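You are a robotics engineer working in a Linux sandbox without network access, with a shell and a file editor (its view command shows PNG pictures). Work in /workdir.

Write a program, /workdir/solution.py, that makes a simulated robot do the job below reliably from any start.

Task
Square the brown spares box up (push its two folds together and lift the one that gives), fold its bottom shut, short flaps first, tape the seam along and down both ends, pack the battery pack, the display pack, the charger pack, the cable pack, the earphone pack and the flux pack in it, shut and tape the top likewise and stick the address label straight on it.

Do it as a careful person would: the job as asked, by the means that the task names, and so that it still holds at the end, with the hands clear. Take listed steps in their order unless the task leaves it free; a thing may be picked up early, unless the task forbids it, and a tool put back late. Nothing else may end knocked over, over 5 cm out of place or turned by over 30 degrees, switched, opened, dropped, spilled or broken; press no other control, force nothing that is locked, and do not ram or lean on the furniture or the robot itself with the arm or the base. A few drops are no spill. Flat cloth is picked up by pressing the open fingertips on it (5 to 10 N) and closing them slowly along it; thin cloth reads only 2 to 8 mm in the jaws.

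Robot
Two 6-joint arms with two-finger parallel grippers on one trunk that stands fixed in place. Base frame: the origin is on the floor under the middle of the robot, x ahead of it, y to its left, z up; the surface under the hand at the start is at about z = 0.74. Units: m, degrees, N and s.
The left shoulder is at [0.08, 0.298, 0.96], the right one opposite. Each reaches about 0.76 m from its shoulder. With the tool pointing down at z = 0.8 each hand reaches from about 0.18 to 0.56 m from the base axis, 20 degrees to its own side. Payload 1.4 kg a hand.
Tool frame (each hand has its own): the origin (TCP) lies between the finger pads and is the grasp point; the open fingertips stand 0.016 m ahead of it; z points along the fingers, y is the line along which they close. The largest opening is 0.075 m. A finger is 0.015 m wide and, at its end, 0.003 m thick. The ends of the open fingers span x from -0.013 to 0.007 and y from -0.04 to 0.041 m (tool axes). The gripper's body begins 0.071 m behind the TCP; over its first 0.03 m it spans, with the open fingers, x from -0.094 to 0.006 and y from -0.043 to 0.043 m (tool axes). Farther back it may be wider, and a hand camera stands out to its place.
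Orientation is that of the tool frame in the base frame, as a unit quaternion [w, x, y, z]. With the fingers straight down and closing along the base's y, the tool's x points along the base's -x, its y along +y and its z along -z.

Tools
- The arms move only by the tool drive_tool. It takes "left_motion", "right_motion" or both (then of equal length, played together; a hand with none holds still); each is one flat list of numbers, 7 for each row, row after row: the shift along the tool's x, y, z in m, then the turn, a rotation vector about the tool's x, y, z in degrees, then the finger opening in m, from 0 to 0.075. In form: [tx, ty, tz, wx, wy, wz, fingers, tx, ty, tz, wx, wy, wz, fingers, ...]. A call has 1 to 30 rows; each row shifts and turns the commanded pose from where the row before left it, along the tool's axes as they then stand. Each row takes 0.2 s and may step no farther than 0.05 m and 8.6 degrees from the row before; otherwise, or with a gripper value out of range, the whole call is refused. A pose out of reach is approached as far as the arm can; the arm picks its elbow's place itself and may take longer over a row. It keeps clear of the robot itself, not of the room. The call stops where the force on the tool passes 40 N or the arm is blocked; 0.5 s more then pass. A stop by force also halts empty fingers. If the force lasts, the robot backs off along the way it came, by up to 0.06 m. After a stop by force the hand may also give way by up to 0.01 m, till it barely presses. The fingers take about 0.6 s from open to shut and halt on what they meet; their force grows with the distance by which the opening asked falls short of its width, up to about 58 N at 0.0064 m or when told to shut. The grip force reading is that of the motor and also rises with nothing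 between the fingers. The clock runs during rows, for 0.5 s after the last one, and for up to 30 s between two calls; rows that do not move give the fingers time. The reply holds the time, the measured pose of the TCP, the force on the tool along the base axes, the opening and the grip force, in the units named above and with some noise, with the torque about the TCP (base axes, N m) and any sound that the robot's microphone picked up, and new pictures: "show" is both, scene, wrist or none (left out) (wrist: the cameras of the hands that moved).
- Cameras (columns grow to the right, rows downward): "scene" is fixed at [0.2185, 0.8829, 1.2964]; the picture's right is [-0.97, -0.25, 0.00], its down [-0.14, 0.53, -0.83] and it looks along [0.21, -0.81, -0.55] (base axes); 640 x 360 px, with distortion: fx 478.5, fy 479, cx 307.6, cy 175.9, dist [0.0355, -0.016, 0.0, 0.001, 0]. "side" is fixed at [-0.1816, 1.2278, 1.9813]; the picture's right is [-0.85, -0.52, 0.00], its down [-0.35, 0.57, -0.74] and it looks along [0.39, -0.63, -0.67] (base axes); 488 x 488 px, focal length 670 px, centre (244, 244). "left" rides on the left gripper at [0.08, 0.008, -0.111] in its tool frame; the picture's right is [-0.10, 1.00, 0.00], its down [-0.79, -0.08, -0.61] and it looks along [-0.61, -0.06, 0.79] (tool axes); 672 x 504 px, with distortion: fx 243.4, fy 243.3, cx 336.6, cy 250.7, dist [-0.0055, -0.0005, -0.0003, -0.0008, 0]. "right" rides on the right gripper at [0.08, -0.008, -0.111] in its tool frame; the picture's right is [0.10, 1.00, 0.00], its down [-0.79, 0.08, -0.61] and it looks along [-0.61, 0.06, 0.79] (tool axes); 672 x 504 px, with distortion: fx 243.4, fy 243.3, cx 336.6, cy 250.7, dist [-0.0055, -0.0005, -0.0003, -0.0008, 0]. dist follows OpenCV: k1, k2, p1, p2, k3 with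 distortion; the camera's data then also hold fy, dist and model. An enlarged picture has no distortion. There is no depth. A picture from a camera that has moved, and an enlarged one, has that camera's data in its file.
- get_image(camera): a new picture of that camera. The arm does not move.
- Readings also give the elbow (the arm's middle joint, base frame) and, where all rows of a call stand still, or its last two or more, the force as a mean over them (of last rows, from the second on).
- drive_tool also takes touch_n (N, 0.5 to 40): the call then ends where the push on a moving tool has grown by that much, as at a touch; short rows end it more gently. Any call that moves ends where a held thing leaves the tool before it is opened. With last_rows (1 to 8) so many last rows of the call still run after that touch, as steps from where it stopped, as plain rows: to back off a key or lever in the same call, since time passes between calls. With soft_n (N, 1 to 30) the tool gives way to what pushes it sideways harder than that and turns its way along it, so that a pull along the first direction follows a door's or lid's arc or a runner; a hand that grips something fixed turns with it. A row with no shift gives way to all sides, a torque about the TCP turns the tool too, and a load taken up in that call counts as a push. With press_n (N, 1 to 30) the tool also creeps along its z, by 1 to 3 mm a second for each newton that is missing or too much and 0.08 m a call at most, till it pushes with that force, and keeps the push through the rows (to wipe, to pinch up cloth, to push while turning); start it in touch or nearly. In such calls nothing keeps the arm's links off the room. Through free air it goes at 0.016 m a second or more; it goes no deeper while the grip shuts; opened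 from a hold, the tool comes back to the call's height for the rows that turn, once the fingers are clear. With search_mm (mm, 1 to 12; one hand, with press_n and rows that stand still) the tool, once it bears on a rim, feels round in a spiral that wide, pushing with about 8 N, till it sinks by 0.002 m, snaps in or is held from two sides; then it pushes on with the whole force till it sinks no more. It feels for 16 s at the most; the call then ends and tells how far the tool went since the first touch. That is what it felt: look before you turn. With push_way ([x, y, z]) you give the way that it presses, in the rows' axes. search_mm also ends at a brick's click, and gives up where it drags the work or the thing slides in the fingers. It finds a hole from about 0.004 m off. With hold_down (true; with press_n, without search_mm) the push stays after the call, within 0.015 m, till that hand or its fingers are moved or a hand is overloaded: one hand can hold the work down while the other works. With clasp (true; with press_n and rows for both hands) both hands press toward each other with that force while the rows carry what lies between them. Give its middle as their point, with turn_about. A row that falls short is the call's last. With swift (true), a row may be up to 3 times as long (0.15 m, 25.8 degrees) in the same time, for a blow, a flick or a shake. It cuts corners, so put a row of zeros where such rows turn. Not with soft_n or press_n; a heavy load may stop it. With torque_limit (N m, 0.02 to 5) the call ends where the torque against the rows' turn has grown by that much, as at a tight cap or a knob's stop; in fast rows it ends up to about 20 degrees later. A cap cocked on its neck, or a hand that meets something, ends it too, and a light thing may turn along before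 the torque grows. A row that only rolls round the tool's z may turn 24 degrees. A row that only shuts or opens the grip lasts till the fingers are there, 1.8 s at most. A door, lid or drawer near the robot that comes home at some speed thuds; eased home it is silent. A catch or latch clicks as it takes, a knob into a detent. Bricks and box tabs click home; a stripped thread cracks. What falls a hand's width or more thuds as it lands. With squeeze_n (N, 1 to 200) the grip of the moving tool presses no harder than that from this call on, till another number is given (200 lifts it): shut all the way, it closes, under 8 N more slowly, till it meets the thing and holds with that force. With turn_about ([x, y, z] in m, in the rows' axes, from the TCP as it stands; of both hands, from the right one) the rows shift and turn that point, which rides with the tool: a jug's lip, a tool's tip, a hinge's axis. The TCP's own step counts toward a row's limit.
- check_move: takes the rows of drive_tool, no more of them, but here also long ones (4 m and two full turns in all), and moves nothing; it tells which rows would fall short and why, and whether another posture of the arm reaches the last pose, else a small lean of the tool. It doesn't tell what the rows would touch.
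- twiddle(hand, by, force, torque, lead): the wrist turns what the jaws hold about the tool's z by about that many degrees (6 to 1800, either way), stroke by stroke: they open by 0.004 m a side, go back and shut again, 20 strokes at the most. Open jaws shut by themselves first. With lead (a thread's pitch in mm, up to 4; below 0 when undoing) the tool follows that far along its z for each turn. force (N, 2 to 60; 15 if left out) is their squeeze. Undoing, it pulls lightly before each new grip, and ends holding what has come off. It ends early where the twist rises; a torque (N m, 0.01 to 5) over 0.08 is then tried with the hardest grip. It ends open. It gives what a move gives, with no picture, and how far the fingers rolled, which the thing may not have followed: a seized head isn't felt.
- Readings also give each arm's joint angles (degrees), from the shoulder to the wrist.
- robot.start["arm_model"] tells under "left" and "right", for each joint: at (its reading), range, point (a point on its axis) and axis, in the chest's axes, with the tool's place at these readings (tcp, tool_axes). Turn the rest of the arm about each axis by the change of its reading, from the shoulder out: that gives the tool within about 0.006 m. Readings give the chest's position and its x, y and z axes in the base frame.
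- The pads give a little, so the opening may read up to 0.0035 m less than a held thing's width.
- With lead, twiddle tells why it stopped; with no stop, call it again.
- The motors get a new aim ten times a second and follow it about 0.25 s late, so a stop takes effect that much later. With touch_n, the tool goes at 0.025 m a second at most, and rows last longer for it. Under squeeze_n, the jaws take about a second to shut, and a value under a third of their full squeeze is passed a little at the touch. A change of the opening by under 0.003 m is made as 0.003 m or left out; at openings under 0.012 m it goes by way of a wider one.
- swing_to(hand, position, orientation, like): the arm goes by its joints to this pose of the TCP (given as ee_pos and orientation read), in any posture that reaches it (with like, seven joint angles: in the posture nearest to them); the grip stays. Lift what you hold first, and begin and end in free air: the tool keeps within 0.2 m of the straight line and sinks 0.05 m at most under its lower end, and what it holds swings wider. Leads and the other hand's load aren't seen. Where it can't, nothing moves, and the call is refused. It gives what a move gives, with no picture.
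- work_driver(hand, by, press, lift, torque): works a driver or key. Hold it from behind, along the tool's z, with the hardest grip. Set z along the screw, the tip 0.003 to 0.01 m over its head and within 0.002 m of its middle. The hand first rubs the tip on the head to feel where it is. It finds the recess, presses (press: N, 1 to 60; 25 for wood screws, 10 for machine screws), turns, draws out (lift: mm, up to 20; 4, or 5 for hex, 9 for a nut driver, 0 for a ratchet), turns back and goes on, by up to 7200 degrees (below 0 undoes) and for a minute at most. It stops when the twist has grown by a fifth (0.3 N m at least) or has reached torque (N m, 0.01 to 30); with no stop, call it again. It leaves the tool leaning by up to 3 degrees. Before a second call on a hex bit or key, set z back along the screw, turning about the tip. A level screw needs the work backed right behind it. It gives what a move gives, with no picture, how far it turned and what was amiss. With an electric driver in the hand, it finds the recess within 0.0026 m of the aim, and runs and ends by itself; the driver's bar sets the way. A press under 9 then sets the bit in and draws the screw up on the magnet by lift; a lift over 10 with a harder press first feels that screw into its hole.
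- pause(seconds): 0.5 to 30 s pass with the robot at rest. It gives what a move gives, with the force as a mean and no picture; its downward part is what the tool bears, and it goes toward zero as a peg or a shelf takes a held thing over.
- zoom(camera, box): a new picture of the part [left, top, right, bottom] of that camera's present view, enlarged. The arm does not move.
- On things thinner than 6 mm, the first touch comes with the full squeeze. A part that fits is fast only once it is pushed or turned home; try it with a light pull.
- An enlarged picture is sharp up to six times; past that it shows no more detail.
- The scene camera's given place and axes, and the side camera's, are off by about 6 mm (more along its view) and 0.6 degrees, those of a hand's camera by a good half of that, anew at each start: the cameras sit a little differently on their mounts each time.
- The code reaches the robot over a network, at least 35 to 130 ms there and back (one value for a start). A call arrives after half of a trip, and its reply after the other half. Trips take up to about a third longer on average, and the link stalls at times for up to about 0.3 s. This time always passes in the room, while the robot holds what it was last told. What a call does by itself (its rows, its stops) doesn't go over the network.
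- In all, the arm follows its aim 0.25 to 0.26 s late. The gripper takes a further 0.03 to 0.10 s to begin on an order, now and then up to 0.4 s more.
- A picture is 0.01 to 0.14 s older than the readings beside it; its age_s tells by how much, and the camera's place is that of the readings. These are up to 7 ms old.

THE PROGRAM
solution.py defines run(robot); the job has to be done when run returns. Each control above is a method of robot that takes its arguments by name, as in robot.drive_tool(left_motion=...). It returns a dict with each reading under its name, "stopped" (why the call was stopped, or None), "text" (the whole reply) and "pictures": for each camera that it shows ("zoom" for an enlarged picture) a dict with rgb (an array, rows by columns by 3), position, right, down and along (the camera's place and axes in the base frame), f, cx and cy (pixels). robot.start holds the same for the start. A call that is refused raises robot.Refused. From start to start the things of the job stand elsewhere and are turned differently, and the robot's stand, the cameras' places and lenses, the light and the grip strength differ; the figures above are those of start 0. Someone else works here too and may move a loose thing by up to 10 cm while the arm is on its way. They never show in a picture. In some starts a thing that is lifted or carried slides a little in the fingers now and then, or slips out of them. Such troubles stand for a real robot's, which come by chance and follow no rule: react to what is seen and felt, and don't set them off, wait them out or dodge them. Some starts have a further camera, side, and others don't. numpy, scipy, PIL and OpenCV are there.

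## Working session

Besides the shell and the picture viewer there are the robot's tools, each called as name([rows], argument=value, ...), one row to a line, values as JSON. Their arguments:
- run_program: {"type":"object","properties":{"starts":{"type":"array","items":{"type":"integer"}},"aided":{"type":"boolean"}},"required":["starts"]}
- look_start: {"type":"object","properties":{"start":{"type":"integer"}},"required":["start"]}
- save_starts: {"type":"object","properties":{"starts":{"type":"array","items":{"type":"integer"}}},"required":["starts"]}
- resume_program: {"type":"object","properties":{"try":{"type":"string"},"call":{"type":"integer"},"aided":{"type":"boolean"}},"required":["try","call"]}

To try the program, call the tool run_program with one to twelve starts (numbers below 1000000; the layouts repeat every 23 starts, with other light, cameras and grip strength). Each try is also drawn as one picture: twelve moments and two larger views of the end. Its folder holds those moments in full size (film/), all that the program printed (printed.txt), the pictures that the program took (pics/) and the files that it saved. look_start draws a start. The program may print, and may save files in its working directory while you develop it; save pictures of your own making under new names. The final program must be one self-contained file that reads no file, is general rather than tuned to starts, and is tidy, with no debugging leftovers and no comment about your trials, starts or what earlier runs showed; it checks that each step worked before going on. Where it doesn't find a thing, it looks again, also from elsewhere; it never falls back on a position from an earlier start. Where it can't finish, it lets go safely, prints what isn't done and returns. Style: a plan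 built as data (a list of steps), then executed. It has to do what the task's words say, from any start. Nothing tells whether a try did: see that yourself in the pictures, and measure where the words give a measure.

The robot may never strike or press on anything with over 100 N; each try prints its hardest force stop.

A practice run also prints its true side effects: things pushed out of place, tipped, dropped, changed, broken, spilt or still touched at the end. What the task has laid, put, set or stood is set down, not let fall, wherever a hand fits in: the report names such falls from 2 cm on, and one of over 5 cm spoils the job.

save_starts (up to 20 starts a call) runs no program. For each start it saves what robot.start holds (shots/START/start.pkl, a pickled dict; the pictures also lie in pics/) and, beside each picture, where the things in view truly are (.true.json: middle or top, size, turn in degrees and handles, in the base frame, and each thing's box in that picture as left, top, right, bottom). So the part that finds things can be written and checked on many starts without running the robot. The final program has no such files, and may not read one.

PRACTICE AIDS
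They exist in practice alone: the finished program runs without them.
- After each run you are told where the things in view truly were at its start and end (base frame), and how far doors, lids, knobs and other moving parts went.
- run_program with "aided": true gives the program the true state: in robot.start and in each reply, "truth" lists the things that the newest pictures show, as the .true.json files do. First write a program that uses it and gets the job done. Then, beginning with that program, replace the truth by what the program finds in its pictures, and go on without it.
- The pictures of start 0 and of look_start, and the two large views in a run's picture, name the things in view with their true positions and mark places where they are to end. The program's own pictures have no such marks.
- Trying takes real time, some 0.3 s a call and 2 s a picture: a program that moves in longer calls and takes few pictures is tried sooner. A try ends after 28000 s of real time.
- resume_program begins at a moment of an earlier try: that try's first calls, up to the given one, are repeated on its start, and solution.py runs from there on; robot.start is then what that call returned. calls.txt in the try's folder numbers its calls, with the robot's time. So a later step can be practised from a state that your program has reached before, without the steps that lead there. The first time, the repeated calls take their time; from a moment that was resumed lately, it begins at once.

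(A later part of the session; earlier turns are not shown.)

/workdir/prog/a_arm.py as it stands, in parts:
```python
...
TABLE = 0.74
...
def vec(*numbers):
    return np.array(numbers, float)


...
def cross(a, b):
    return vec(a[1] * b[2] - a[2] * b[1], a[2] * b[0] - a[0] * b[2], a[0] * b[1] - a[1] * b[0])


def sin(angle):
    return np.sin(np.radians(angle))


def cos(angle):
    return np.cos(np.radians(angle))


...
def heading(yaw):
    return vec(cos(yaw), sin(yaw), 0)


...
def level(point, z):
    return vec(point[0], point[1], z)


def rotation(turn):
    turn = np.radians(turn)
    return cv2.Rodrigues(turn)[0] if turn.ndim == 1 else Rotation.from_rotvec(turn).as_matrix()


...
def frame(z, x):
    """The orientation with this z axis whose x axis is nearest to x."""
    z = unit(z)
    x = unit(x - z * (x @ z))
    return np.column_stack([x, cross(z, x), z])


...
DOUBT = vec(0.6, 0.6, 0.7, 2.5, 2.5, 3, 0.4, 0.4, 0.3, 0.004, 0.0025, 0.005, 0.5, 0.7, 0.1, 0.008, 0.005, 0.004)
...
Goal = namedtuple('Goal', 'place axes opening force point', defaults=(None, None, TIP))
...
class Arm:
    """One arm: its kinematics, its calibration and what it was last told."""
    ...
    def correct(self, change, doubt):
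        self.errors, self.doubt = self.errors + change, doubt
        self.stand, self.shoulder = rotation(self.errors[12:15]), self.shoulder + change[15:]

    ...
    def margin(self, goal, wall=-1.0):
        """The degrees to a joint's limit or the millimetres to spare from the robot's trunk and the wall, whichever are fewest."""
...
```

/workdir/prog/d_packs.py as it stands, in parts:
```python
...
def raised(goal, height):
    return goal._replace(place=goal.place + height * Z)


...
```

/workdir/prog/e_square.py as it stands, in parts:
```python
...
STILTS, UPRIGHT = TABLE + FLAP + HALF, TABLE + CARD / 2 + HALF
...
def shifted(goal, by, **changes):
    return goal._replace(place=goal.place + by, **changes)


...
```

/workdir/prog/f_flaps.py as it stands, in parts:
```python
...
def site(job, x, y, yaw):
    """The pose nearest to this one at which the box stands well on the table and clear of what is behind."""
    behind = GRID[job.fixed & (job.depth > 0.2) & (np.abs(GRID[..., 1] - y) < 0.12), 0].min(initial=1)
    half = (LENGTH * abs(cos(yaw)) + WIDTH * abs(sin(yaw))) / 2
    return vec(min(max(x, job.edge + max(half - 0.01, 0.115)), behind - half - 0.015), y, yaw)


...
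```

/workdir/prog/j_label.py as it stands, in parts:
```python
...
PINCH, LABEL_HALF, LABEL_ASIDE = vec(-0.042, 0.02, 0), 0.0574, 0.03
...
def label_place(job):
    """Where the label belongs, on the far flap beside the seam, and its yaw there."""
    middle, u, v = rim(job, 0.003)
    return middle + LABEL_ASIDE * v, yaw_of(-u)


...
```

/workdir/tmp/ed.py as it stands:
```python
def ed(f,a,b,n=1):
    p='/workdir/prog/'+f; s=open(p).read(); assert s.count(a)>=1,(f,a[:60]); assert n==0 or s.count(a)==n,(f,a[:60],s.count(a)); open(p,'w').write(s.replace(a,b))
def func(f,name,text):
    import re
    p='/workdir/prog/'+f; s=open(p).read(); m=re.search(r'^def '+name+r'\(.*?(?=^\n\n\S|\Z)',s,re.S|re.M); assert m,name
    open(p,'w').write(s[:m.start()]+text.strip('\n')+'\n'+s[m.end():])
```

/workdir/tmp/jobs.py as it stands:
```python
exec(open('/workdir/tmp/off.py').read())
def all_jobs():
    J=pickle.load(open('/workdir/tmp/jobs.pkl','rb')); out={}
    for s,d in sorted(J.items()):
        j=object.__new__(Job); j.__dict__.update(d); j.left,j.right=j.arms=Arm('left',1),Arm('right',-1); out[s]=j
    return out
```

```bash
cd /workdir && python3 - <<'E'
exec(open('tmp/ed.py').read())
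L='j_label.py'
func(L,'pinch','''
def pinch(middle, yaw, swing, bend, side):
    """The goal at the near end of a label with this middle and yaw, bent up by bend, the hand turned in its plane by swing.

    A hand that comes from the side is dipped as well, to keep it off the box.
    """
    way, dip = heading(-swing), np.interp(swing, (40, 80), (0, 24))
    axes = rotation(yaw * Z) @ rotation(bend * Y) @ frame(cos(dip) * way - sin(dip) * Z, side * cross(Z, way))
    return Goal(middle + rotation(yaw * Z) @ PINCH, axes)
''')
E
python3 - <<'E'
exec(open('/workdir/tmp/jobs.py').read())
rng=np.random.default_rng(0)
for s,job in all_jobs().items():
    arm=job.right; o=[]
    for by in (-80,-95,-95,-95,-95):
        job.box=vec(*site(job,0.41,0.02,by),90); job.middle=UPRIGHT
        arm=Arm('right',-1); lab=job.label.copy()
        if len(o)>1: arm.correct(rng.normal(size=18)*DOUBT*0.7,None); lab+=rng.normal(size=3)*(.005,.005,1); job.box[:3]+=rng.normal(size=3)*(.005,.005,2)
        middle, yaw, (target, turn) = level(lab, TABLE + 0.0757), lab[2] + 90, label_place(job)
        for swing, tilt, side in sorted(product(range(-40, 111, 10),(25, 32, 40),(-1, 1)), key=lambda way: abs(way[0] - 4) + 2 * way[1]):
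            goal, laid = pinch(middle, yaw, swing, tilt, side), pinch(target, turn, swing, 24, side)
            before, after = shifted(goal, -0.035 * goal.axes[:, 2]), shifted(goal, 0.07 * Z - 0.025 * heading(yaw), opening=0)
            if all(arm.margin(stage, job.wall) > 3 for stage in (goal, before, after, raised(before, 0.1), laid, raised(laid, 0.1))): o.append(f'{swing},{tilt},{side}'); break
        else: o.append('-')
    print(s,*o)
E
```

```text
0 30,25,1 30,25,-1 20,25,-1 20,25,-1 30,25,-1
1 10,25,1 10,25,1 0,25,1 10,25,1 10,32,1
2 10,25,1 10,25,1 20,25,-1 10,25,1 10,25,1
3 10,25,1 10,25,1 20,32,-1 0,25,1 10,25,1
4 -10,25,1 -10,25,1 0,25,1 -10,25,1 -10,25,1
5 10,25,1 10,25,1 10,25,1 0,25,1 20,25,-1
6 20,25,1 20,25,-1 20,25,-1 10,25,1 20,25,-1
7 10,25,1 10,25,1 10,25,1 20,25,1 20,25,-1
8 10,25,1 10,25,1 10,25,1 0,25,1 10,25,1
9 10,25,1 10,25,1 0,25,1 10,25,1 10,25,1
10 10,25,1 10,25,1 0,25,1 10,25,1 20,25,-1
11 30,25,1 30,25,-1 30,25,-1 20,25,-1 20,25,1
14 0,25,1 0,25,1 0,25,1 0,25,1 0,25,1
15 0,25,1 0,25,1 0,25,1 0,25,1 0,25,1
17 30,25,1 20,25,-1 20,25,-1 20,25,-1 20,25,-1
18 10,25,1 10,25,1 10,25,1 0,25,1 10,25,1
20 80,32,-1 80,32,-1 80,40,-1 80,32,-1 80,25,-1
21 20,25,1 20,25,1 20,25,1 20,25,1 20,25,1
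22 10,25,1 10,25,1 20,25,-1 20,25,-1 10,25,1
```

```bash
cd /workdir && ls && wc -l prog/* && cat prog/z_plan.py && cat prog/j_label.py
```

```text
build.py
ev.sh
exp
lg.sh
mk.py
mk.sh
pics
prog
runs
shots
solution.py
src
st.sh
start0
tmp
   370 prog/a_arm.py
   374 prog/b_see.py
   133 prog/c_job.py
   163 prog/d_packs.py
   124 prog/dev.py
   296 prog/e_square.py
   138 prog/f_flaps.py
   147 prog/g_gun.py
   203 prog/h_tape.py
   122 prog/i_pack.py
   129 prog/j_label.py
    55 prog/z_plan.py
  2254 total


PLAN = [
    ('find the box', calibrate),
    ('find the other things', survey),
    ('move the packs out of the way', make_room),
    ('square the box up', square_up),
    ('stand it bottom up', stand_up),
    ('fold the short bottom flaps', fold_short_flaps),
    ('lay the tape gun ready', turn_gun),
    ('turn the box for taping', shove, *FOR_TAPE),
    ('fold the long bottom flaps', fold_long_flaps),
    ('tape the bottom', tape),
    ('turn the box over', turn_over),
    ('stand it for packing', set_for_packing),
    ('pack the battery pack', put_in, 'battery', 0.063, 1, 0.004),
    ('pack the display pack', put_in, 'display', -0.004, 1, 0),
    ('pack the charger pack', put_in, 'charger', -0.004, -1, 0),
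    ('pack the cable pack', put_in, 'cable', -0.004, 1, 0.024),
    ('pack the earphone pack', put_in, 'earphone', 0.063, -1, 0.004),
    ('pack the flux pack', put_in, 'flux', -0.004, -1, 0.036),
    ('turn the box for its short flaps', shove, *CROSSWISE),
    ('fold the short top flaps', fold_short_flaps),
    ('turn the box for taping', shove, *FOR_TAPE),
    ('fold the long top flaps', fold_long_flaps),
    ('tape the top', tape),
    ('turn the box for the label', shove, *CROSSWISE),
    ('put the tape gun back', return_gun),
    ('stick the label on', stick_label),
    ('smooth the label down', smooth_label),
]


def give_up(job):
    """Sets down whatever is held and takes both hands clear."""
    if job.grip:
        lay_gun(job, job.berth)
    if job.carried:
        set_down(job, *job.carried)
    for arm in job.arms:
        job.body.grip(arm, OPEN, squeeze_n=200)
    job.park(*job.arms)


def run(robot):
    job = Job(robot)
    for number, (name, step, *arguments) in enumerate(PLAN):
        try:
            step(job, *arguments)
        except (Trouble, robot.Refused) as trouble:
            print(f'Could not {name}: {trouble}.')
            print('Not done: ' + '; '.join(entry[0] for entry in PLAN[number:]) + '.')
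            give_up(job)
            return
    print('The box is packed, taped and labelled.')


# ---------------------------------------------------------------- the label

PINCH, LABEL_HALF, LABEL_ASIDE = vec(-0.042, 0.02, 0), 0.0574, 0.03


def pinch(middle, yaw, swing, bend, side):
    """The goal at the near end of a label with this middle and yaw, bent up by bend, the hand turned in its plane by swing.

    A hand that comes from the side is dipped as well, to keep it off the box.
    """
    way, dip = heading(-swing), np.interp(swing, (40, 80), (0, 24))
    axes = rotation(yaw * Z) @ rotation(bend * Y) @ frame(cos(dip) * way - sin(dip) * Z, side * cross(Z, way))
    return Goal(middle + rotation(yaw * Z) @ PINCH, axes)


def label_place(job):
    """Where the label belongs, on the far flap beside the seam, and its yaw there."""
    middle, u, v = rim(job, 0.003)
    return middle + LABEL_ASIDE * v, yaw_of(-u)


def peel_label(job):
    """Pinches the label's free end and peels it off its feeder. Tells the hand's swing and side."""
    body, arm = job.body, job.right
    job.label = job.sight(arm, LABEL_SHAPE, white, job.label, range(-180, 0, 10), job.table & (GRID[..., 1] < job.wall + 0.26))
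    middle, yaw, (target, turn) = level(job.label, TABLE + 0.0757), job.label[2] + 90, label_place(job)
    ways = [(swing, tilt, side) for swing in range(-30, 71, 10) for tilt in (25, 32, 40, 48) for side in (-1, 1)]
    for swing, tilt, side in sorted(ways, key=lambda way: abs(way[0] - 4) + 2 * way[1]):
        goal, laid = pinch(middle, yaw, swing, tilt, side)._replace(opening=0.04), pinch(target, turn, swing, 22, side)
        before, after = shifted(goal, -0.035 * goal.axes[:, 2]), shifted(goal, 0.07 * Z - 0.025 * heading(yaw), opening=0)
        if all(arm.margin(stage, job.wall) > 3 for stage in (goal, before, after, raised(before, 0.1), laid, raised(laid, 0.1))):
            break
    else:
        raise Trouble('the label is out of reach')
    log('pinch', job.label, swing, tilt, side)
    job.rise(arm)
    arm.opening = 0.04
    if body.swing({arm: arm.solve(raised(before, 0.1))}, 0.9) and body.reach(arm, before, 0.02) < 0.01 and body.reach(arm, goal) < 0.008:
        body.grip(arm, 0, squeeze_n=200)
        labrep('shut')
        body.move({arm: shifted(goal, 0.02 * Z - 0.012 * heading(yaw), opening=0)}, 0.008)
        body.move({arm: after}, 0.01)
        labrep('after')
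    body.move({arm: raised(arm.goal(), 0.09)}, 0.02)
    return swing, side


def see_label(job, views, end, yaw, pitch, doubt):
    """Fits the middle of the label's pinched end, its yaw, its pitch and its roll."""
    def sheet(x, y, z, yaw, pitch, roll):
        axes = rotation(yaw * Z) @ rotation(pitch * Y) @ rotation(roll * X)
        return [vec(x, y, z) + brick(0, 2 * LABEL_HALF, -0.0382, 0.0382, 0, 0.0003) @ axes.T]

    fit = align(views, sheet, (*end, yaw, pitch, 0), (0.01, 0.01, 0.004 * doubt, 8, 10 * doubt, 10 * doubt), white, (40, 30, 22, 14, 8, 5, 3, 3), spacing=4)
    log('label', fit[:4], 'expected', end, yaw)
    return fit


def lay_label(job, swing, side):
    """Lays the held label on the box from its free end on, holds it there and draws the fingers off it.

    False if no label is in the hand.
    """
    body, left, right = job.body, job.left, job.right
    target, turn = label_place(job)
    way, views = heading(turn), []
    goal = pinch(target + 0.09 * Z, turn, swing, 22, side)
    body.swing({right: right.solve(raised(goal, 0.03))}, 0.95)
    body.reach(right, goal)
    for _ in range(2):
        views += job.look({left: patch(-0.06, 0.06, -0.08, 0.08, 0.04) + target}, views, 0.97)
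    end = target + 0.097 * Z - LABEL_HALF * way
    fit = see_label(job, views, end, turn, 32, 1)
    labrep('held')
    if fit.share < 0.5:
        return False
    spin = rotation(wrap(turn - fit.values[3]) * Z)
    goal = Goal(level(end + spin @ (goal.place - fit.values[:3]), target[2]), spin @ goal.axes)
    finger = Goal(target, left.lean(target + 0.02 * Z, -Z - 0.3 * way, cross(Z, way)), 0)
    job.hover({left: shifted(finger, 0.07 * way)})
    for height, ahead in ((0.065, 0.016), (0.05, 0.014), (0.035, 0.007), (0.022, 0.003), (0.012, 0)):
        body.reach(right, shifted(goal, height * Z + ahead * way))
    labrep('laid')
    body.move({left: shifted(finger, 0.04 * way + 0.02 * Z)})
    for along in (0.04, 0.015, -0.005):
        body.move({left: shifted(finger, along * way + 0.012 * Z)}, 0.015)
        press_down(job, shifted(finger, along * way), [(0, force, 0) for force in (0, 3, 7)])
        if along > 0:
            body.move({left: shifted(finger, along * way + 0.012 * Z)}, rows=2)
    labrep('pressed')
    body.move({right: raised(goal, 0.016)._replace(opening=0.016)}, rows=4)
    labrep('open')
    body.move({right: shifted(goal, 0.02 * Z - 0.04 * goal.axes[:, 2] * FLAT)}, 0.006)
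    labrep('out')
    body.move({left: raised(finger, 0.015), right: raised(right.goal(), 0.08)}, 0.02)
    job.park(right)
    return True


def stick_label(job):
    for _ in range(3):
        if lay_label(job, *peel_label(job)):
            return
        job.body.grip(job.right, 0.04)
    raise Trouble('the label does not come off its feeder')


def smooth_label(job):
    """Dabs the label down all over and checks that it lies flat and straight."""
    left, (target, turn), views = job.left, label_place(job), []
    way, across = heading(turn), heading(turn + 90)
    for aside, ahead in ((0, -1), (0.026, 1), (-0.026, -1)):
        places = target + aside * across + ahead * np.linspace(-0.048, 0.048, 6)[:, None] * way
        dabs = [Goal(place, left.lean(place + 0.02 * Z, -Z - 0.15 * way, across), 0) for place in places]
        job.body.move({left: raised(dabs[0], 0.015)})
        job.body.play({left: [raised(dab, height)._replace(force=-force * Z) for dab in dabs
                              for height, force in ((0.014, 0), (0.004, 0), (0, 5), (0, 7), (0, 7), (0.004, 0), (0.014, 0))]})
        labrep('lane')
    locate_box(job)
    target, turn = label_place(job)
    for _ in range(2):
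        views += job.look({left: patch(-0.06, 0.06, -0.08, 0.08, 0) + target}, views)
    fit = see_label(job, views, target - LABEL_HALF * heading(turn), turn, 0, 0.1)
    job.park(*job.arms)
    labrep('end')
    if fit.share < 0.6 or abs(wrap(fit.values[3] - job.box[2], 180)) > 6:
        raise Trouble('the label does not lie flat and straight')
```

```bash
cd /workdir && cat prog/a_arm.py && cat prog/dev.py && cat build.py
```

```text
"""Sets up the brown spares box, packs it, tapes it shut and labels it.

The job is the list PLAN at the end of this file. All places are measured with the two hand
cameras, by fitting the outlines of known shapes. Units are metres, degrees and newtons.
"""
from collections import namedtuple
from functools import partial
from itertools import product

import cv2
import numpy as np
from scipy.spatial.transform import Rotation

# ---------------------------------------------------------------- geometry

X, Y, Z = np.eye(3)
FLAT = X + Y
TABLE = 0.74


class Trouble(Exception):
    """A step did not work."""


def vec(*numbers):
    return np.array(numbers, float)


def norm(v):
    return float(np.linalg.norm(v))


def unit(v):
    return np.asarray(v, float) / norm(v)


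def cross(a, b):
    return vec(a[1] * b[2] - a[2] * b[1], a[2] * b[0] - a[0] * b[2], a[0] * b[1] - a[1] * b[0])


def sin(angle):
    return np.sin(np.radians(angle))


def cos(angle):
    return np.cos(np.radians(angle))


def atan(y, x):
    return np.degrees(np.arctan2(y, x))


def wrap(angle, period=360):
    return (angle + period / 2) % period - period / 2


def heading(yaw):
    return vec(cos(yaw), sin(yaw), 0)


def yaw_of(v):
    return atan(v[1], v[0])


def level(point, z):
    return vec(point[0], point[1], z)


def rotation(turn):
    turn = np.radians(turn)
    return cv2.Rodrigues(turn)[0] if turn.ndim == 1 else Rotation.from_rotvec(turn).as_matrix()


def turn_of(matrix):
    return np.degrees(Rotation.from_matrix(matrix).as_rotvec())


def frame(z, x):
    """The orientation with this z axis whose x axis is nearest to x."""
    z = unit(z)
    x = unit(x - z * (x @ z))
    return np.column_stack([x, cross(z, x), z])


# ---------------------------------------------------------------- the arms

LOW = vec(-148, -88, 2, -88, 2, -118)
HIGH = vec(173, 118, 175, 88, 178, 118)
REST = vec(0, 0, 90, 0, 90, 0)
LINKS = np.array([(0.02, 0, 0), (0, 0, 0.264), (0.245, 0, 0.06), (0.074, 0, 0), (0, 0, 0), (0.1663, 0, -0.044)])
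FRICTION = vec(0.24, 0.95, 0.76, 1.06, 1.0, 0.71)
STIFFNESS = np.radians(vec(80, 80, 80, 10, 10, 10))
# How far off the joints' zeros, the camera's turn and shift, and the shoulder's turn and shift may be.
DOUBT = vec(0.6, 0.6, 0.7, 2.5, 2.5, 3, 0.4, 0.4, 0.3, 0.004, 0.0025, 0.005, 0.5, 0.7, 0.1, 0.008, 0.005, 0.004)
TIP = vec(0, 0, 0.016)
OPEN = 0.075
HULL = np.array([TIP, (0.105, 0, -0.11), (-0.094, 0.045, -0.06), (-0.094, -0.045, -0.06), (0, 0.06, -0.06), (0, -0.06, -0.06)])
CLEAR, LOW_CLEAR = 0.955, 0.855
DECK = vec(-1, -0.435, 0), vec(0.165, 0.435, 0.865)
HOUSING = np.array([*product((0.08, 0.105), (-0.018, 0.018), (-0.138, -0.108)), *product((-0.094, 0.007), (-0.043, 0.043), (-0.087, -0.06))])

Goal = namedtuple('Goal', 'place axes opening force point', defaults=(None, None, TIP))
Goal.__doc__ = 'Where a point of the tool is to be, with the tool axes, the opening and the force that it exerts.'


class Arm:
    """One arm: its kinematics, its calibration and what it was last told."""

    def __init__(self, name, side):
        self.name, self.side = name, side
        self.shoulder = vec(0.06, 0.3 * side, 0.96)
        self.errors, self.doubt, self.stand = np.zeros(len(DOUBT)), np.diag(DOUBT), np.eye(3)
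        self.reading = self.sent = self.wanted = None
        self.opening = self.width = OPEN
        self.load, self.bulk, self.cast = None, HULL, np.zeros(3)

    def ideal(self):
        return Arm(self.name, self.side)

    def correct(self, change, doubt):
        self.errors, self.doubt = self.errors + change, doubt
        self.stand, self.shoulder = rotation(self.errors[12:15]), self.shoulder + change[15:]

    def chain(self, angles):
        """The joints' places and axes, the TCP and the tool axes."""
        s = -self.side
        place, axes, points, lines = self.shoulder, self.stand, [], []
        for axis, angle, link in zip((s * Z, Y, Y, Y, -s * Z, s * X), (angles - REST).T, LINKS):
            points.append(place)
            lines.append(axes @ axis)
            axes = axes @ rotation(np.multiply.outer(angle, axis))
            place = place + axes @ link
        return points, lines, place, axes @ np.column_stack([-Z, Y, X])

    def forward(self, angles, point=TIP):
        place, axes = self.chain(angles)[2:]
        return place + axes @ point, axes

    def inverse(self, place, axes, point=TIP):
        """Joint angles, and the least margin to a limit (below zero: out of reach)."""
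        s = -self.side
        axes = self.stand.T @ axes
        wrist = (place - self.shoulder) @ self.stand - axes @ (point + vec(0.044, 0, 0.1663))
        out = unit(wrist * FLAT)
        across, z = cross(Z, out), axes[:, 2]
        pitch, yaw = atan(-z[2], z @ out), np.degrees(np.arcsin(np.clip(z @ across, -1, 1)))
        r, h = wrist @ out - 0.02 - 0.074 * cos(pitch), wrist[2] + 0.074 * sin(pitch)
        upper, fore = 0.264, np.hypot(0.245, 0.06)
        spare = upper + fore - 0.005 - np.hypot(r, h)
        span = np.clip(np.hypot(r, h), 0.03, upper + fore - 0.004)
        lift = 90 - atan(h, r) - np.degrees(np.arccos((upper ** 2 + span ** 2 - fore ** 2) / (2 * upper * span)))
        elbow = 180 + atan(0.06, 0.245) - np.degrees(np.arccos((upper ** 2 + fore ** 2 - span ** 2) / (2 * upper * fore)))
        up = cross(out * cos(pitch) - Z * sin(pitch), across)
        roll = atan(-axes[:, 0] @ cross(z, up), -axes[:, 0] @ up)
        angles = vec(s * yaw_of(out), lift, elbow, wrap(pitch - lift - elbow + 90), 90 - s * yaw, s * roll)
        read = angles - self.errors[:6]
        return angles, min((read - LOW).min(), (HIGH - read).min(), spare * 1000)

    def solve(self, goal):
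        return self.inverse(goal.place, goal.axes, goal.point)[0]

    def margin(self, goal, wall=-1.0):
        """The degrees to a joint's limit or the millimetres to spare from the robot's trunk and the wall, whichever are fewest."""
        angles, margin = self.inverse(goal.place, goal.axes, goal.point)
        joints, _, place, axes = self.ideal().chain(angles - self.errors[:6])
        links = np.linspace(joints[2:5], [*joints[3:5], place + axes @ vec(-0.044, 0, -0.1)], 5).reshape(-1, 3)
        housing = place + HOUSING @ axes.T
        gaps = [np.linalg.norm(housing - joints[1], axis=1) - 0.07]
        for points, radius in ((links, 0.05), (housing, 0.018)):
            deck, pole = np.maximum(DECK[0] - points, points - DECK[1]).max(1), np.hypot(*points.T[:2]) - 0.09
            gaps += [deck - radius, pole - radius, points[:, 1] - wall - radius]
        return min(margin, 1000 * np.concatenate(gaps).min())

    def lean(self, place, z, x, margin=8):
        """Tool axes near z and x, leant as little as lets the arm reach the place: outward, or back if it is near."""
        out, choices = (place - self.shoulder) * FLAT, []
        for k, way in product(np.arange(0, 1.0, 0.04), (unit(out), -X)[:1 + (norm(out) < 0.45)]):
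            axes = frame(unit(z) + k * way, x)
            choices.append((self.margin(Goal(place, axes)) - k, axes))
            if choices[-1][0] + k >= margin:
                return axes
        return max(choices, key=lambda choice: choice[0])[1]

    def jacobian(self, angles, point):
        points, lines, place, axes = self.chain(angles)
        return np.cross(lines, place + axes @ point - points)

    def force_for(self, shift, point=TIP):
        """The force that would move this point of the tool by that much against the soft joints."""
        lever = self.jacobian(self.wanted, point)
        return np.linalg.solve(np.radians(lever.T / STIFFNESS @ lever), shift)

    @property
    def angles(self):
        return self.reading + self.errors[:6]

    @property
    def axes(self):
        return self.forward(self.angles)[1]

    def at(self, point=TIP):
        return self.forward(self.angles, point)[0]

    def goal(self, point=TIP):
        return Goal(*self.forward(self.wanted, point), self.opening, None, point)

    def hull(self, angles):
        place, axes = self.chain(angles)[2:]
        return place[..., None, :] + self.bulk @ np.swapaxes(axes, -1, -2)

    def arc(self, start, end, rows, floor):
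        """Joint angles from start to end, with the shoulder raised where the hand would sink below the floor."""
        path, (first, last) = np.linspace(start, end, rows + 1), self.hull(np.array([start, end]))[..., 2].min(1)
        for k, row in enumerate(path):
            while self.hull(row)[:, 2].min() < min(floor, first + 0.02 * k, last + 0.02 * (rows - k)) - 0.002 and row[1] > -60:
                row[1] -= 0.5
        return [*path[1:], end]


class Body:
    """Both arms, driven in joint angles with allowance for friction, load and the wanted force."""

    def __init__(self, robot):
        self.robot = robot
        self.left, self.right = self.arms = Arm('left', 1), Arm('right', -1)
        self.reply = None
        self.take(robot.start)
        self.settle()

    def take(self, reply):
        self.reply = reply
        for arm in self.arms:
            w, *xyz = reply[arm.name + '_orientation']
            posed = arm.ideal().inverse(vec(*reply[arm.name + '_ee_pos']), Rotation.from_quat(xyz + [w]).as_matrix(), 0 * TIP)[0]
            joints = np.delete(vec(*reply[arm.name + '_joint angles']), 2)
            arm.reading = joints + np.clip(posed - joints, -0.3, 0.3) / 2
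            arm.width = reply[arm.name + '_grip_width']

    def settle(self):
        """After a stop the robot's command is the measured pose."""
        for arm in self.arms:
            arm.sent, arm.wanted = arm.reading, arm.angles

    def call(self, control, **arguments):
        reply = getattr(self.robot, control)(**arguments)
        if 'left_ee_pos' in reply:
            self.take(reply)
        return reply

    def heard(self, sound):
        return any(line.startswith('heard') and sound in line for line in self.reply['text'].split('\n'))

    def pause(self, seconds):
        self.call('pause', seconds=seconds)

    def anchor(self, arm):
        """Sends the command once as a pose, so that the rows that follow count from a known one."""
        place, axes = arm.ideal().chain(arm.sent)[2:]
        *xyz, w = Rotation.from_matrix(axes).as_quat().tolist()
        try:
            self.call('swing_to', hand=arm.name, position=place.tolist(), orientation=[w] + xyz,
                      like=np.insert(arm.sent, 2, 0).tolist())
        except self.robot.Refused:
            pass

    def send(self, plans, **options):
        """Plays lists of (motor angles, opening), one for each arm. False if the robot stopped."""
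        rows, stops = {arm: [] for arm in plans}, {arm: [arm.sent] for arm in plans}
        for stage in zip(*plans.values()):
            parts = 1
            for arm, (angles, _) in zip(plans, stage):
                (p, a), (q, b) = arm.chain(stops[arm][-1])[2:], arm.chain(angles)[2:]
                parts = max(parts, int(norm(q - p) / 0.043) + 1, int(norm(turn_of(a.T @ b)) / 7.6) + 1)
            for arm, (angles, opening) in zip(plans, stage):
                for step in np.linspace(stops[arm][-1], angles, parts + 1)[1:]:
                    (p, a), (q, b) = arm.chain(stops[arm][-1])[2:], arm.chain(step)[2:]
                    rows[arm].append([*(a.T @ (q - p)), *turn_of(a.T @ b), opening])
                    stops[arm].append(step)
        count = len(next(iter(rows.values())))
        for first in range(0, count, 30):
            last = min(first + 30, count)
            for arm in plans:
                options[arm.name + '_motion'] = np.ravel(rows[arm][first:last]).tolist()
                arm.sent, arm.opening = stops[arm][last], rows[arm][last - 1][6]
            if self.call('drive_tool', **options)['stopped']:
                self.settle()
                return False
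        return True

    def drive(self, paths):
        """Plays lists of (true joint angles, goal or None), one for each arm."""
        plans = {}
        for arm, path in paths.items():
            at, lead, opening, plans[arm] = arm.angles, np.zeros(6), arm.opening, []
            for angles, goal in path:
                moving = np.abs(angles - at) > 0.08
                lead, at = np.where(moving, FRICTION * np.sign(angles - at), lead), np.where(moving, angles, at)
                motors = angles + lead - arm.errors[:6]
                if arm.load:
                    motors += arm.jacobian(angles, arm.load[1]) @ (arm.load[0] * Z) / STIFFNESS
                if goal and goal.force is not None:
                    motors += arm.jacobian(angles, goal.point) @ goal.force / STIFFNESS
                if goal and goal.opening is not None:
                    opening = float(np.clip(goal.opening, 0, OPEN))
                plans[arm].append((np.clip(motors, LOW + 0.3, HIGH - 0.3), opening))
            arm.wanted = path[-1][0]
        return self.send(plans)

    def play(self, paths):
        """Plays lists of goals, one row for each goal."""
        return self.drive({arm: [(arm.solve(goal), goal) for goal in path] for arm, path in paths.items()})

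    def move(self, goals, step=0.03, rows=1):
        """Goes straight to the goals."""
        starts = {arm: arm.goal(goal.point) for arm, goal in goals.items()}
        turns = {arm: turn_of(starts[arm].axes.T @ goal.axes) for arm, goal in goals.items()}
        for arm, goal in goals.items():
            rows = max(rows, int(norm(goal.place - starts[arm].place) / step) + 1, int(norm(turns[arm]) / 7) + 1)
        return self.play({arm: [goal._replace(place=starts[arm].place * (1 - k) + goal.place * k,
                                              axes=starts[arm].axes @ rotation(turns[arm] * k))
                                for k in np.linspace(0, 1, rows + 1)[1:]] for arm, goal in goals.items()})

    def reach(self, arm, goal, step=0.012):
        """Goes straight to the goal and makes up for what friction leaves. Tells how far off the hand stays."""
        aim = goal.place
        for _ in range(3):
            going = self.move({arm: goal._replace(place=aim)}, step, 2)
            miss = arm.at(goal.point) - goal.place
            if not going or not 0.0025 < norm(miss) < 0.014:
                break
            aim = aim - 0.5 * miss
        return norm(miss)

    def swing(self, targets, floor=CLEAR):
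        """Goes by the joints to these angles, keeping the hands above the floor between the ends."""
        rows = max(int(np.abs(angles - arm.wanted).max() / 6) + 2 for arm, angles in targets.items())
        return self.drive({arm: [(row, None) for row in arm.arc(arm.wanted, angles, rows, floor)] for arm, angles in targets.items()})

    def rise(self, *arms, height=CLEAR + 0.01):
        """Lifts the hands straight up, out of everything on the table."""
        paths = {}
        for arm in arms:
            place, axes = arm.forward(arm.wanted)
            if arm.hull(arm.wanted)[:, 2].min() < height - 0.012:
                places = np.linspace(place, level(place, max(height, place[2] + 0.01)), 8)[1:]
                paths[arm] = [Goal(p, arm.lean(p, axes[:, 2], axes[:, 0], 2)) for p in places]
        done = not paths or self.play(paths)
        for arm in arms:
            if done and np.abs(arm.sent - arm.reading).max() > 2.2:
                self.anchor(arm)
        return done

    def hover(self, goals, height=CLEAR + 0.01):
        """Brings the hands over their goals, clear of everything on the table."""
        self.rise(*goals, height=height)
        targets = {}
        for arm, goal in goals.items():
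            over = level(goal.place + goal.axes @ (TIP - goal.point), max(height, goal.place[2]))
            targets[arm] = arm.inverse(over, arm.lean(over, goal.axes[:, 2], goal.axes[:, 0]))[0]
            if goal.opening is not None:
                arm.opening = goal.opening
        done = self.swing(targets, height - 0.01)
        for arm in goals if done else ():
            self.anchor(arm)
        return done

    def grip(self, arm, opening, **options):
        return self.send({arm: [(arm.sent, float(np.clip(opening, 0, OPEN)))] * 2}, **options)




# ======== development only
import pickle, json, base64, zlib, traceback, time
np.set_printoptions(suppress=True, precision=4, linewidth=220)
DEV = dict(n=0, T={}, job=None)
def fmt(a):
    if isinstance(a, (float, np.floating)): return f'{a:.4g}'
    if isinstance(a, (tuple, list)): return '(' + ' '.join(map(fmt, a)) + ')'
    if isinstance(a, np.ndarray): return '[' + ' '.join(fmt(x) for x in a) + ']'
    return str(a)
def log(*a):
    with open('log.txt', 'a') as f: f.write(f"[{DEV['n']}] " + ' '.join(map(fmt, a)) + '\n')
def note(r):
    for t in r.get('truth') or []: DEV['T'][t['name'].replace('brown spares ', '')] = dict(t, n=DEV['n'])
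def state(fresh=4):
    T = {k: v for k, v in DEV['T'].items() if v['n'] > DEV['n'] - fresh}; t = T.get('box', {})
    N = {k.replace('back', 'kack'): v['now'] for k, v in T.items() if 'now' in v}
    th = [v if 'kack' not in k else round(180 - v, 1) for k, v in N.items() if 'wall' in k]
    c = ''
    if t and t['tilt'] > 80:
        o = [vec(*T[k]['centre']) for k in ('box left wall', 'box back wall', 'box right wall') if k in T]; f = vec(*t['centre']); v = cross(Z, heading(t['yaw']))
        if o and th: s = np.sign((o[0] - f) @ v); c = f + 0.077 * v * s + 0.075 * cos(th[0]) * heading(t['yaw'])
    return f"T: c={fmt(c)} front={t.get('centre')} yaw={t.get('yaw')} tilt={t.get('tilt')} th={th[:1]} " + ' '.join(f"{''.join(w[0] for w in k.split()[1:3]).upper()}={v:.0f}" for k, v in sorted(N.items()) if 'flap' in k and abs(v) > 2)
def peek(tag='', cams=('scene', 'side')):
    if not DEV['T']: return
    b = DEV['job'].body
    for c in cams:
        if c in DEV['cams']: b.call('get_image', camera=c)
    log(tag, state(len(cams)))
def rep(tag, *arms):
    for a in arms or DEV['job'].arms:
        log(tag, a.name[0], 'tip', a.at().round(3), 'e', ((a.at() - a.goal().place) * 1000).round(), 'F', DEV['job'].body.reply[a.name + '_force'], 'g', a.width)
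def zoom(p, half=0.15, cam='scene'):
    P = DEV['cams'].get(cam)
    if P is None: return
    hh, w = (360, 640) if cam == 'scene' else (488, 488)
    d = np.array(p) - P['position']; z = d @ P['along']; u = P['cx'] + P['f'] * (d @ P['right']) / z; v = P['cy'] + P['f'] * (d @ P['down']) / z
    a = min(max(P['f'] * half / z, w / 12), w / 2 - 1); b = a * hh / w; u = np.clip(u, a, w - a); v = np.clip(v, b, hh - b)
    DEV['job'].body.call('zoom', camera=cam, box=[int(u - a), int(v - b), int(u + a), int(v + b)])
_call = Body.call
def call(self, control, **a):
    DEV['n'] += 1; r = _call(self, control, **a); note(r)
    if control != 'zoom':
        ex = [l for l in r['text'].split('\n') if not l.startswith(('left', 'right', 'chest', 'clock', 'taken', 'stops so far', 'heard: rip'))]
        ex = [l for l in ex if not (l.startswith('hardest') and l in DEV.setdefault('seen', set()))]; DEV.setdefault('seen', set()).update(ex)
        if ex: log('TEXT', ex)
    for c, P in (r.get('pictures') or {}).items():
        P = dict(P, cam=a.get('camera', c), zoom=control == 'zoom', n=DEV['n'], truth=r.get('truth'), arms={m.name: {k: v for k, v in m.__dict__.items()} for m in self.arms})
        P['jpg'] = cv2.imencode('.png', P.pop('rgb'), [cv2.IMWRITE_PNG_COMPRESSION, 1])[1]
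        with open('shots.pkl', 'ab') as f: pickle.dump(P, f)
    return r
Body.call = call
_play = Body.play
def play(self, paths):
    for arm, path in paths.items():
        m = [arm.inverse(g.place, g.axes, g.point)[1] for g in path]
        if min(m) < -0.5: log('REACH', arm.name, traceback.extract_stack()[-3].name, traceback.extract_stack()[-2].name, int(np.argmin(m)), len(m), round(min(m)), arm.solve(path[int(np.argmin(m))]).round())
    return _play(self, paths)
Body.play = play
def plain(x):
    if isinstance(x, Arm): return ('ARM', x.name)
    if isinstance(x, tuple) and hasattr(x, '_fields'): return ('NT', type(x).__name__, [plain(y) for y in x])
    if isinstance(x, dict): return {k: plain(v) for k, v in x.items()}
    if isinstance(x, list): return [plain(v) for v in x]
    if hasattr(x, '__dict__') and type(x).__name__ in globals(): return ('OBJ', type(x).__name__, plain(x.__dict__))
    return x
def rich(x, job):
    if isinstance(x, tuple) and x and isinstance(x[0], str):
        if x[0] == 'ARM': return getattr(job, x[1])
        if x[0] == 'NT': return globals()[x[1]](*[rich(y, job) for y in x[2]])
        if x[0] == 'OBJ': o = object.__new__(globals()[x[1]]); o.__dict__.update(rich(x[2], job)); return o
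    if isinstance(x, dict): return {k: rich(v, job) for k, v in x.items()}
    if isinstance(x, list): return [rich(v, job) for v in x]
    return x
def checkpoint(job, k):
    S = dict(k=k, n=DEV['n'], T=DEV['T'], cams=DEV['cams'], arms=[a.__dict__ for a in job.arms], reply={k: v for k, v in job.body.reply.items() if k not in ('pictures', 'truth', 'arm_model')},
             job=plain({k: v for k, v in job.__dict__.items() if k not in ('body', 'left', 'right', 'arms', 'stock', 'survey')}))
    with open('state.txt', 'a') as f: f.write(f"{k} {DEV['n']} {base64.b64encode(zlib.compress(pickle.dumps(S))).decode()}\n")
_Job = Job.__init__
def init(job, robot):
    S = RESUME and pickle.loads(zlib.decompress(base64.b64decode(RESUME)))
    if S: robot.start.update(S['reply'])
    _Job(job, robot); DEV['job'] = job; DEV['first'] = 0
    if S:
        for a, d in zip(job.arms, S['arms']): a.__dict__.update(d)
        job.__dict__.update(rich(S['job'], job)); DEV.update(n=S['n'], T=S['T'], cams=S['cams'], first=S['k'])
    else:
        DEV['cams'] = {c: {k: v for k, v in P.items() if k != 'rgb'} for c, P in robot.start['pictures'].items() if c in ('scene', 'side')}; note(robot.start)
Job.__init__ = init
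def watched(k, name, step):
    def go(job, *a):
        if k < DEV['first'] or k >= LAST: return
        checkpoint(job, k); log(f'==== {k} {name}  clock', job.body.reply['clock']); t = time.process_time()
        try: out = step(job, *a)
        except Trouble as e: log('TROUBLE', e); peek(); raise
        except Exception as e: log(traceback.format_exc()[-700:]); raise Trouble('CRASH ' + repr(e))
        log('done', state(), 'cpu', time.process_time() - t)
        if k + 1 == min(LAST, len(PLAN)): checkpoint(job, k + 1)
        return out
    return go
PLAN[:] = [(s[0], watched(k, s[0], s[1]), *s[2:]) for k, s in enumerate(PLAN)]
_run = run
def run(robot):
    try: _run(robot)
    except Trouble as e: print('TROUBLE', e)
def gunrep(r):
    if not DEV['T']: return
    job = DEV['job']; job.body.call('get_image', camera='side' if 'side' in DEV['cams'] else 'scene'); t = DEV['T']['red tape gun']
    if t['n'] < DEV['n']: job.body.call('get_image', camera='right'); t = DEV['T']['red tape gun']
    A, o = in_hand(job.grip); B = np.column_stack([r.u, r.v, Z]); bx = DEV['T']['box']
    w = heading(bx['yaw'] + 90); shift = level(vec(*bx['centre']) + 0.077 * w * np.sign((r.middle - bx['centre']) @ w) - r.middle, 0)
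    e = [((vec(*p) - shift - job.right.at(o + A @ q)) @ B * 1000).round() for p, q in ((t['centre'], vec(0, 0, 0.029)), (t['handles'][0], vec(-0.094, -0.018, 0.029)))]
    log('GUN', 'centre', e[0], 'handle', e[1], 'roller~', (e[0] + 1.5 * (e[0] - e[1])).round(), 'box shift', (shift @ B * 1000).round()[:2], bx['yaw'], bx['tilt'], DEV['n'] - bx['n'])
def packrep(job):
    if not DEV['T']: return
    m, u, v = rim(job); job.look({job.left: patch(-0.05, 0.05, -0.05, 0.05, 0) + level(m, 0.77)}, floor=1.0)
    for name in PACKS:
        t = DEV['T'].get(name + ' pack')
        if t and name not in job.packs: log('  IN', name, ((vec(*t['centre']) - level(m, 0.744)) @ np.column_stack([u, v, Z]) * 1000).round(), 'yaw', wrap(t['yaw'] - job.box[2], 180), 'tilt', t['tilt'], 'age', DEV['n'] - t['n'])
def labrep(tag):
    if not DEV['T']: return
    job = DEV['job']; zoom(job.right.at() if tag in ('shut', 'after') else rim(job)[0] + 0.02 * Z, 0.12); t = DEV['T']['address label']; m, u, v = rim(job, 0.003)
    log('LAB', tag, ((vec(*t['centre']) - m) @ np.column_stack([u, v, Z]) * 1000).round(), 'yaw', wrap(t['yaw'] + 90 - job.box[2], 180), 'tilt', t['tilt'], 'age', DEV['n'] - t['n'], 'F', job.body.reply['right_force'])
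#!/usr/bin/env python3
"""build.py [-r RUN START STEP] [-l LAST] [extra.py]"""
import sys,glob
a=sys.argv[1:]; res=None; last=999; extra=''
while a:
    if a[0]=='-r':
        d=f'runs/{int(a[1]):03d}_start{a[2]}'; k,n,res=[l.split() for l in open(d+'/state.txt') if l.split()[0]==a[3]][-1]; print('try',d[5:],'call',n); a=a[4:]
    elif a[0]=='-l': last=int(a[1]); a=a[2:]
    else: extra+=open(a[0]).read(); a=a[1:]
src=''.join(open(f).read() for f in sorted(glob.glob('prog/?_*.py')))
open('solution.py','w').write(src+extra+f'\nRESUME={res!r}\nLAST={last}\n'+open('prog/dev.py').read())
compile(open('solution.py').read(),'solution.py','exec')
```

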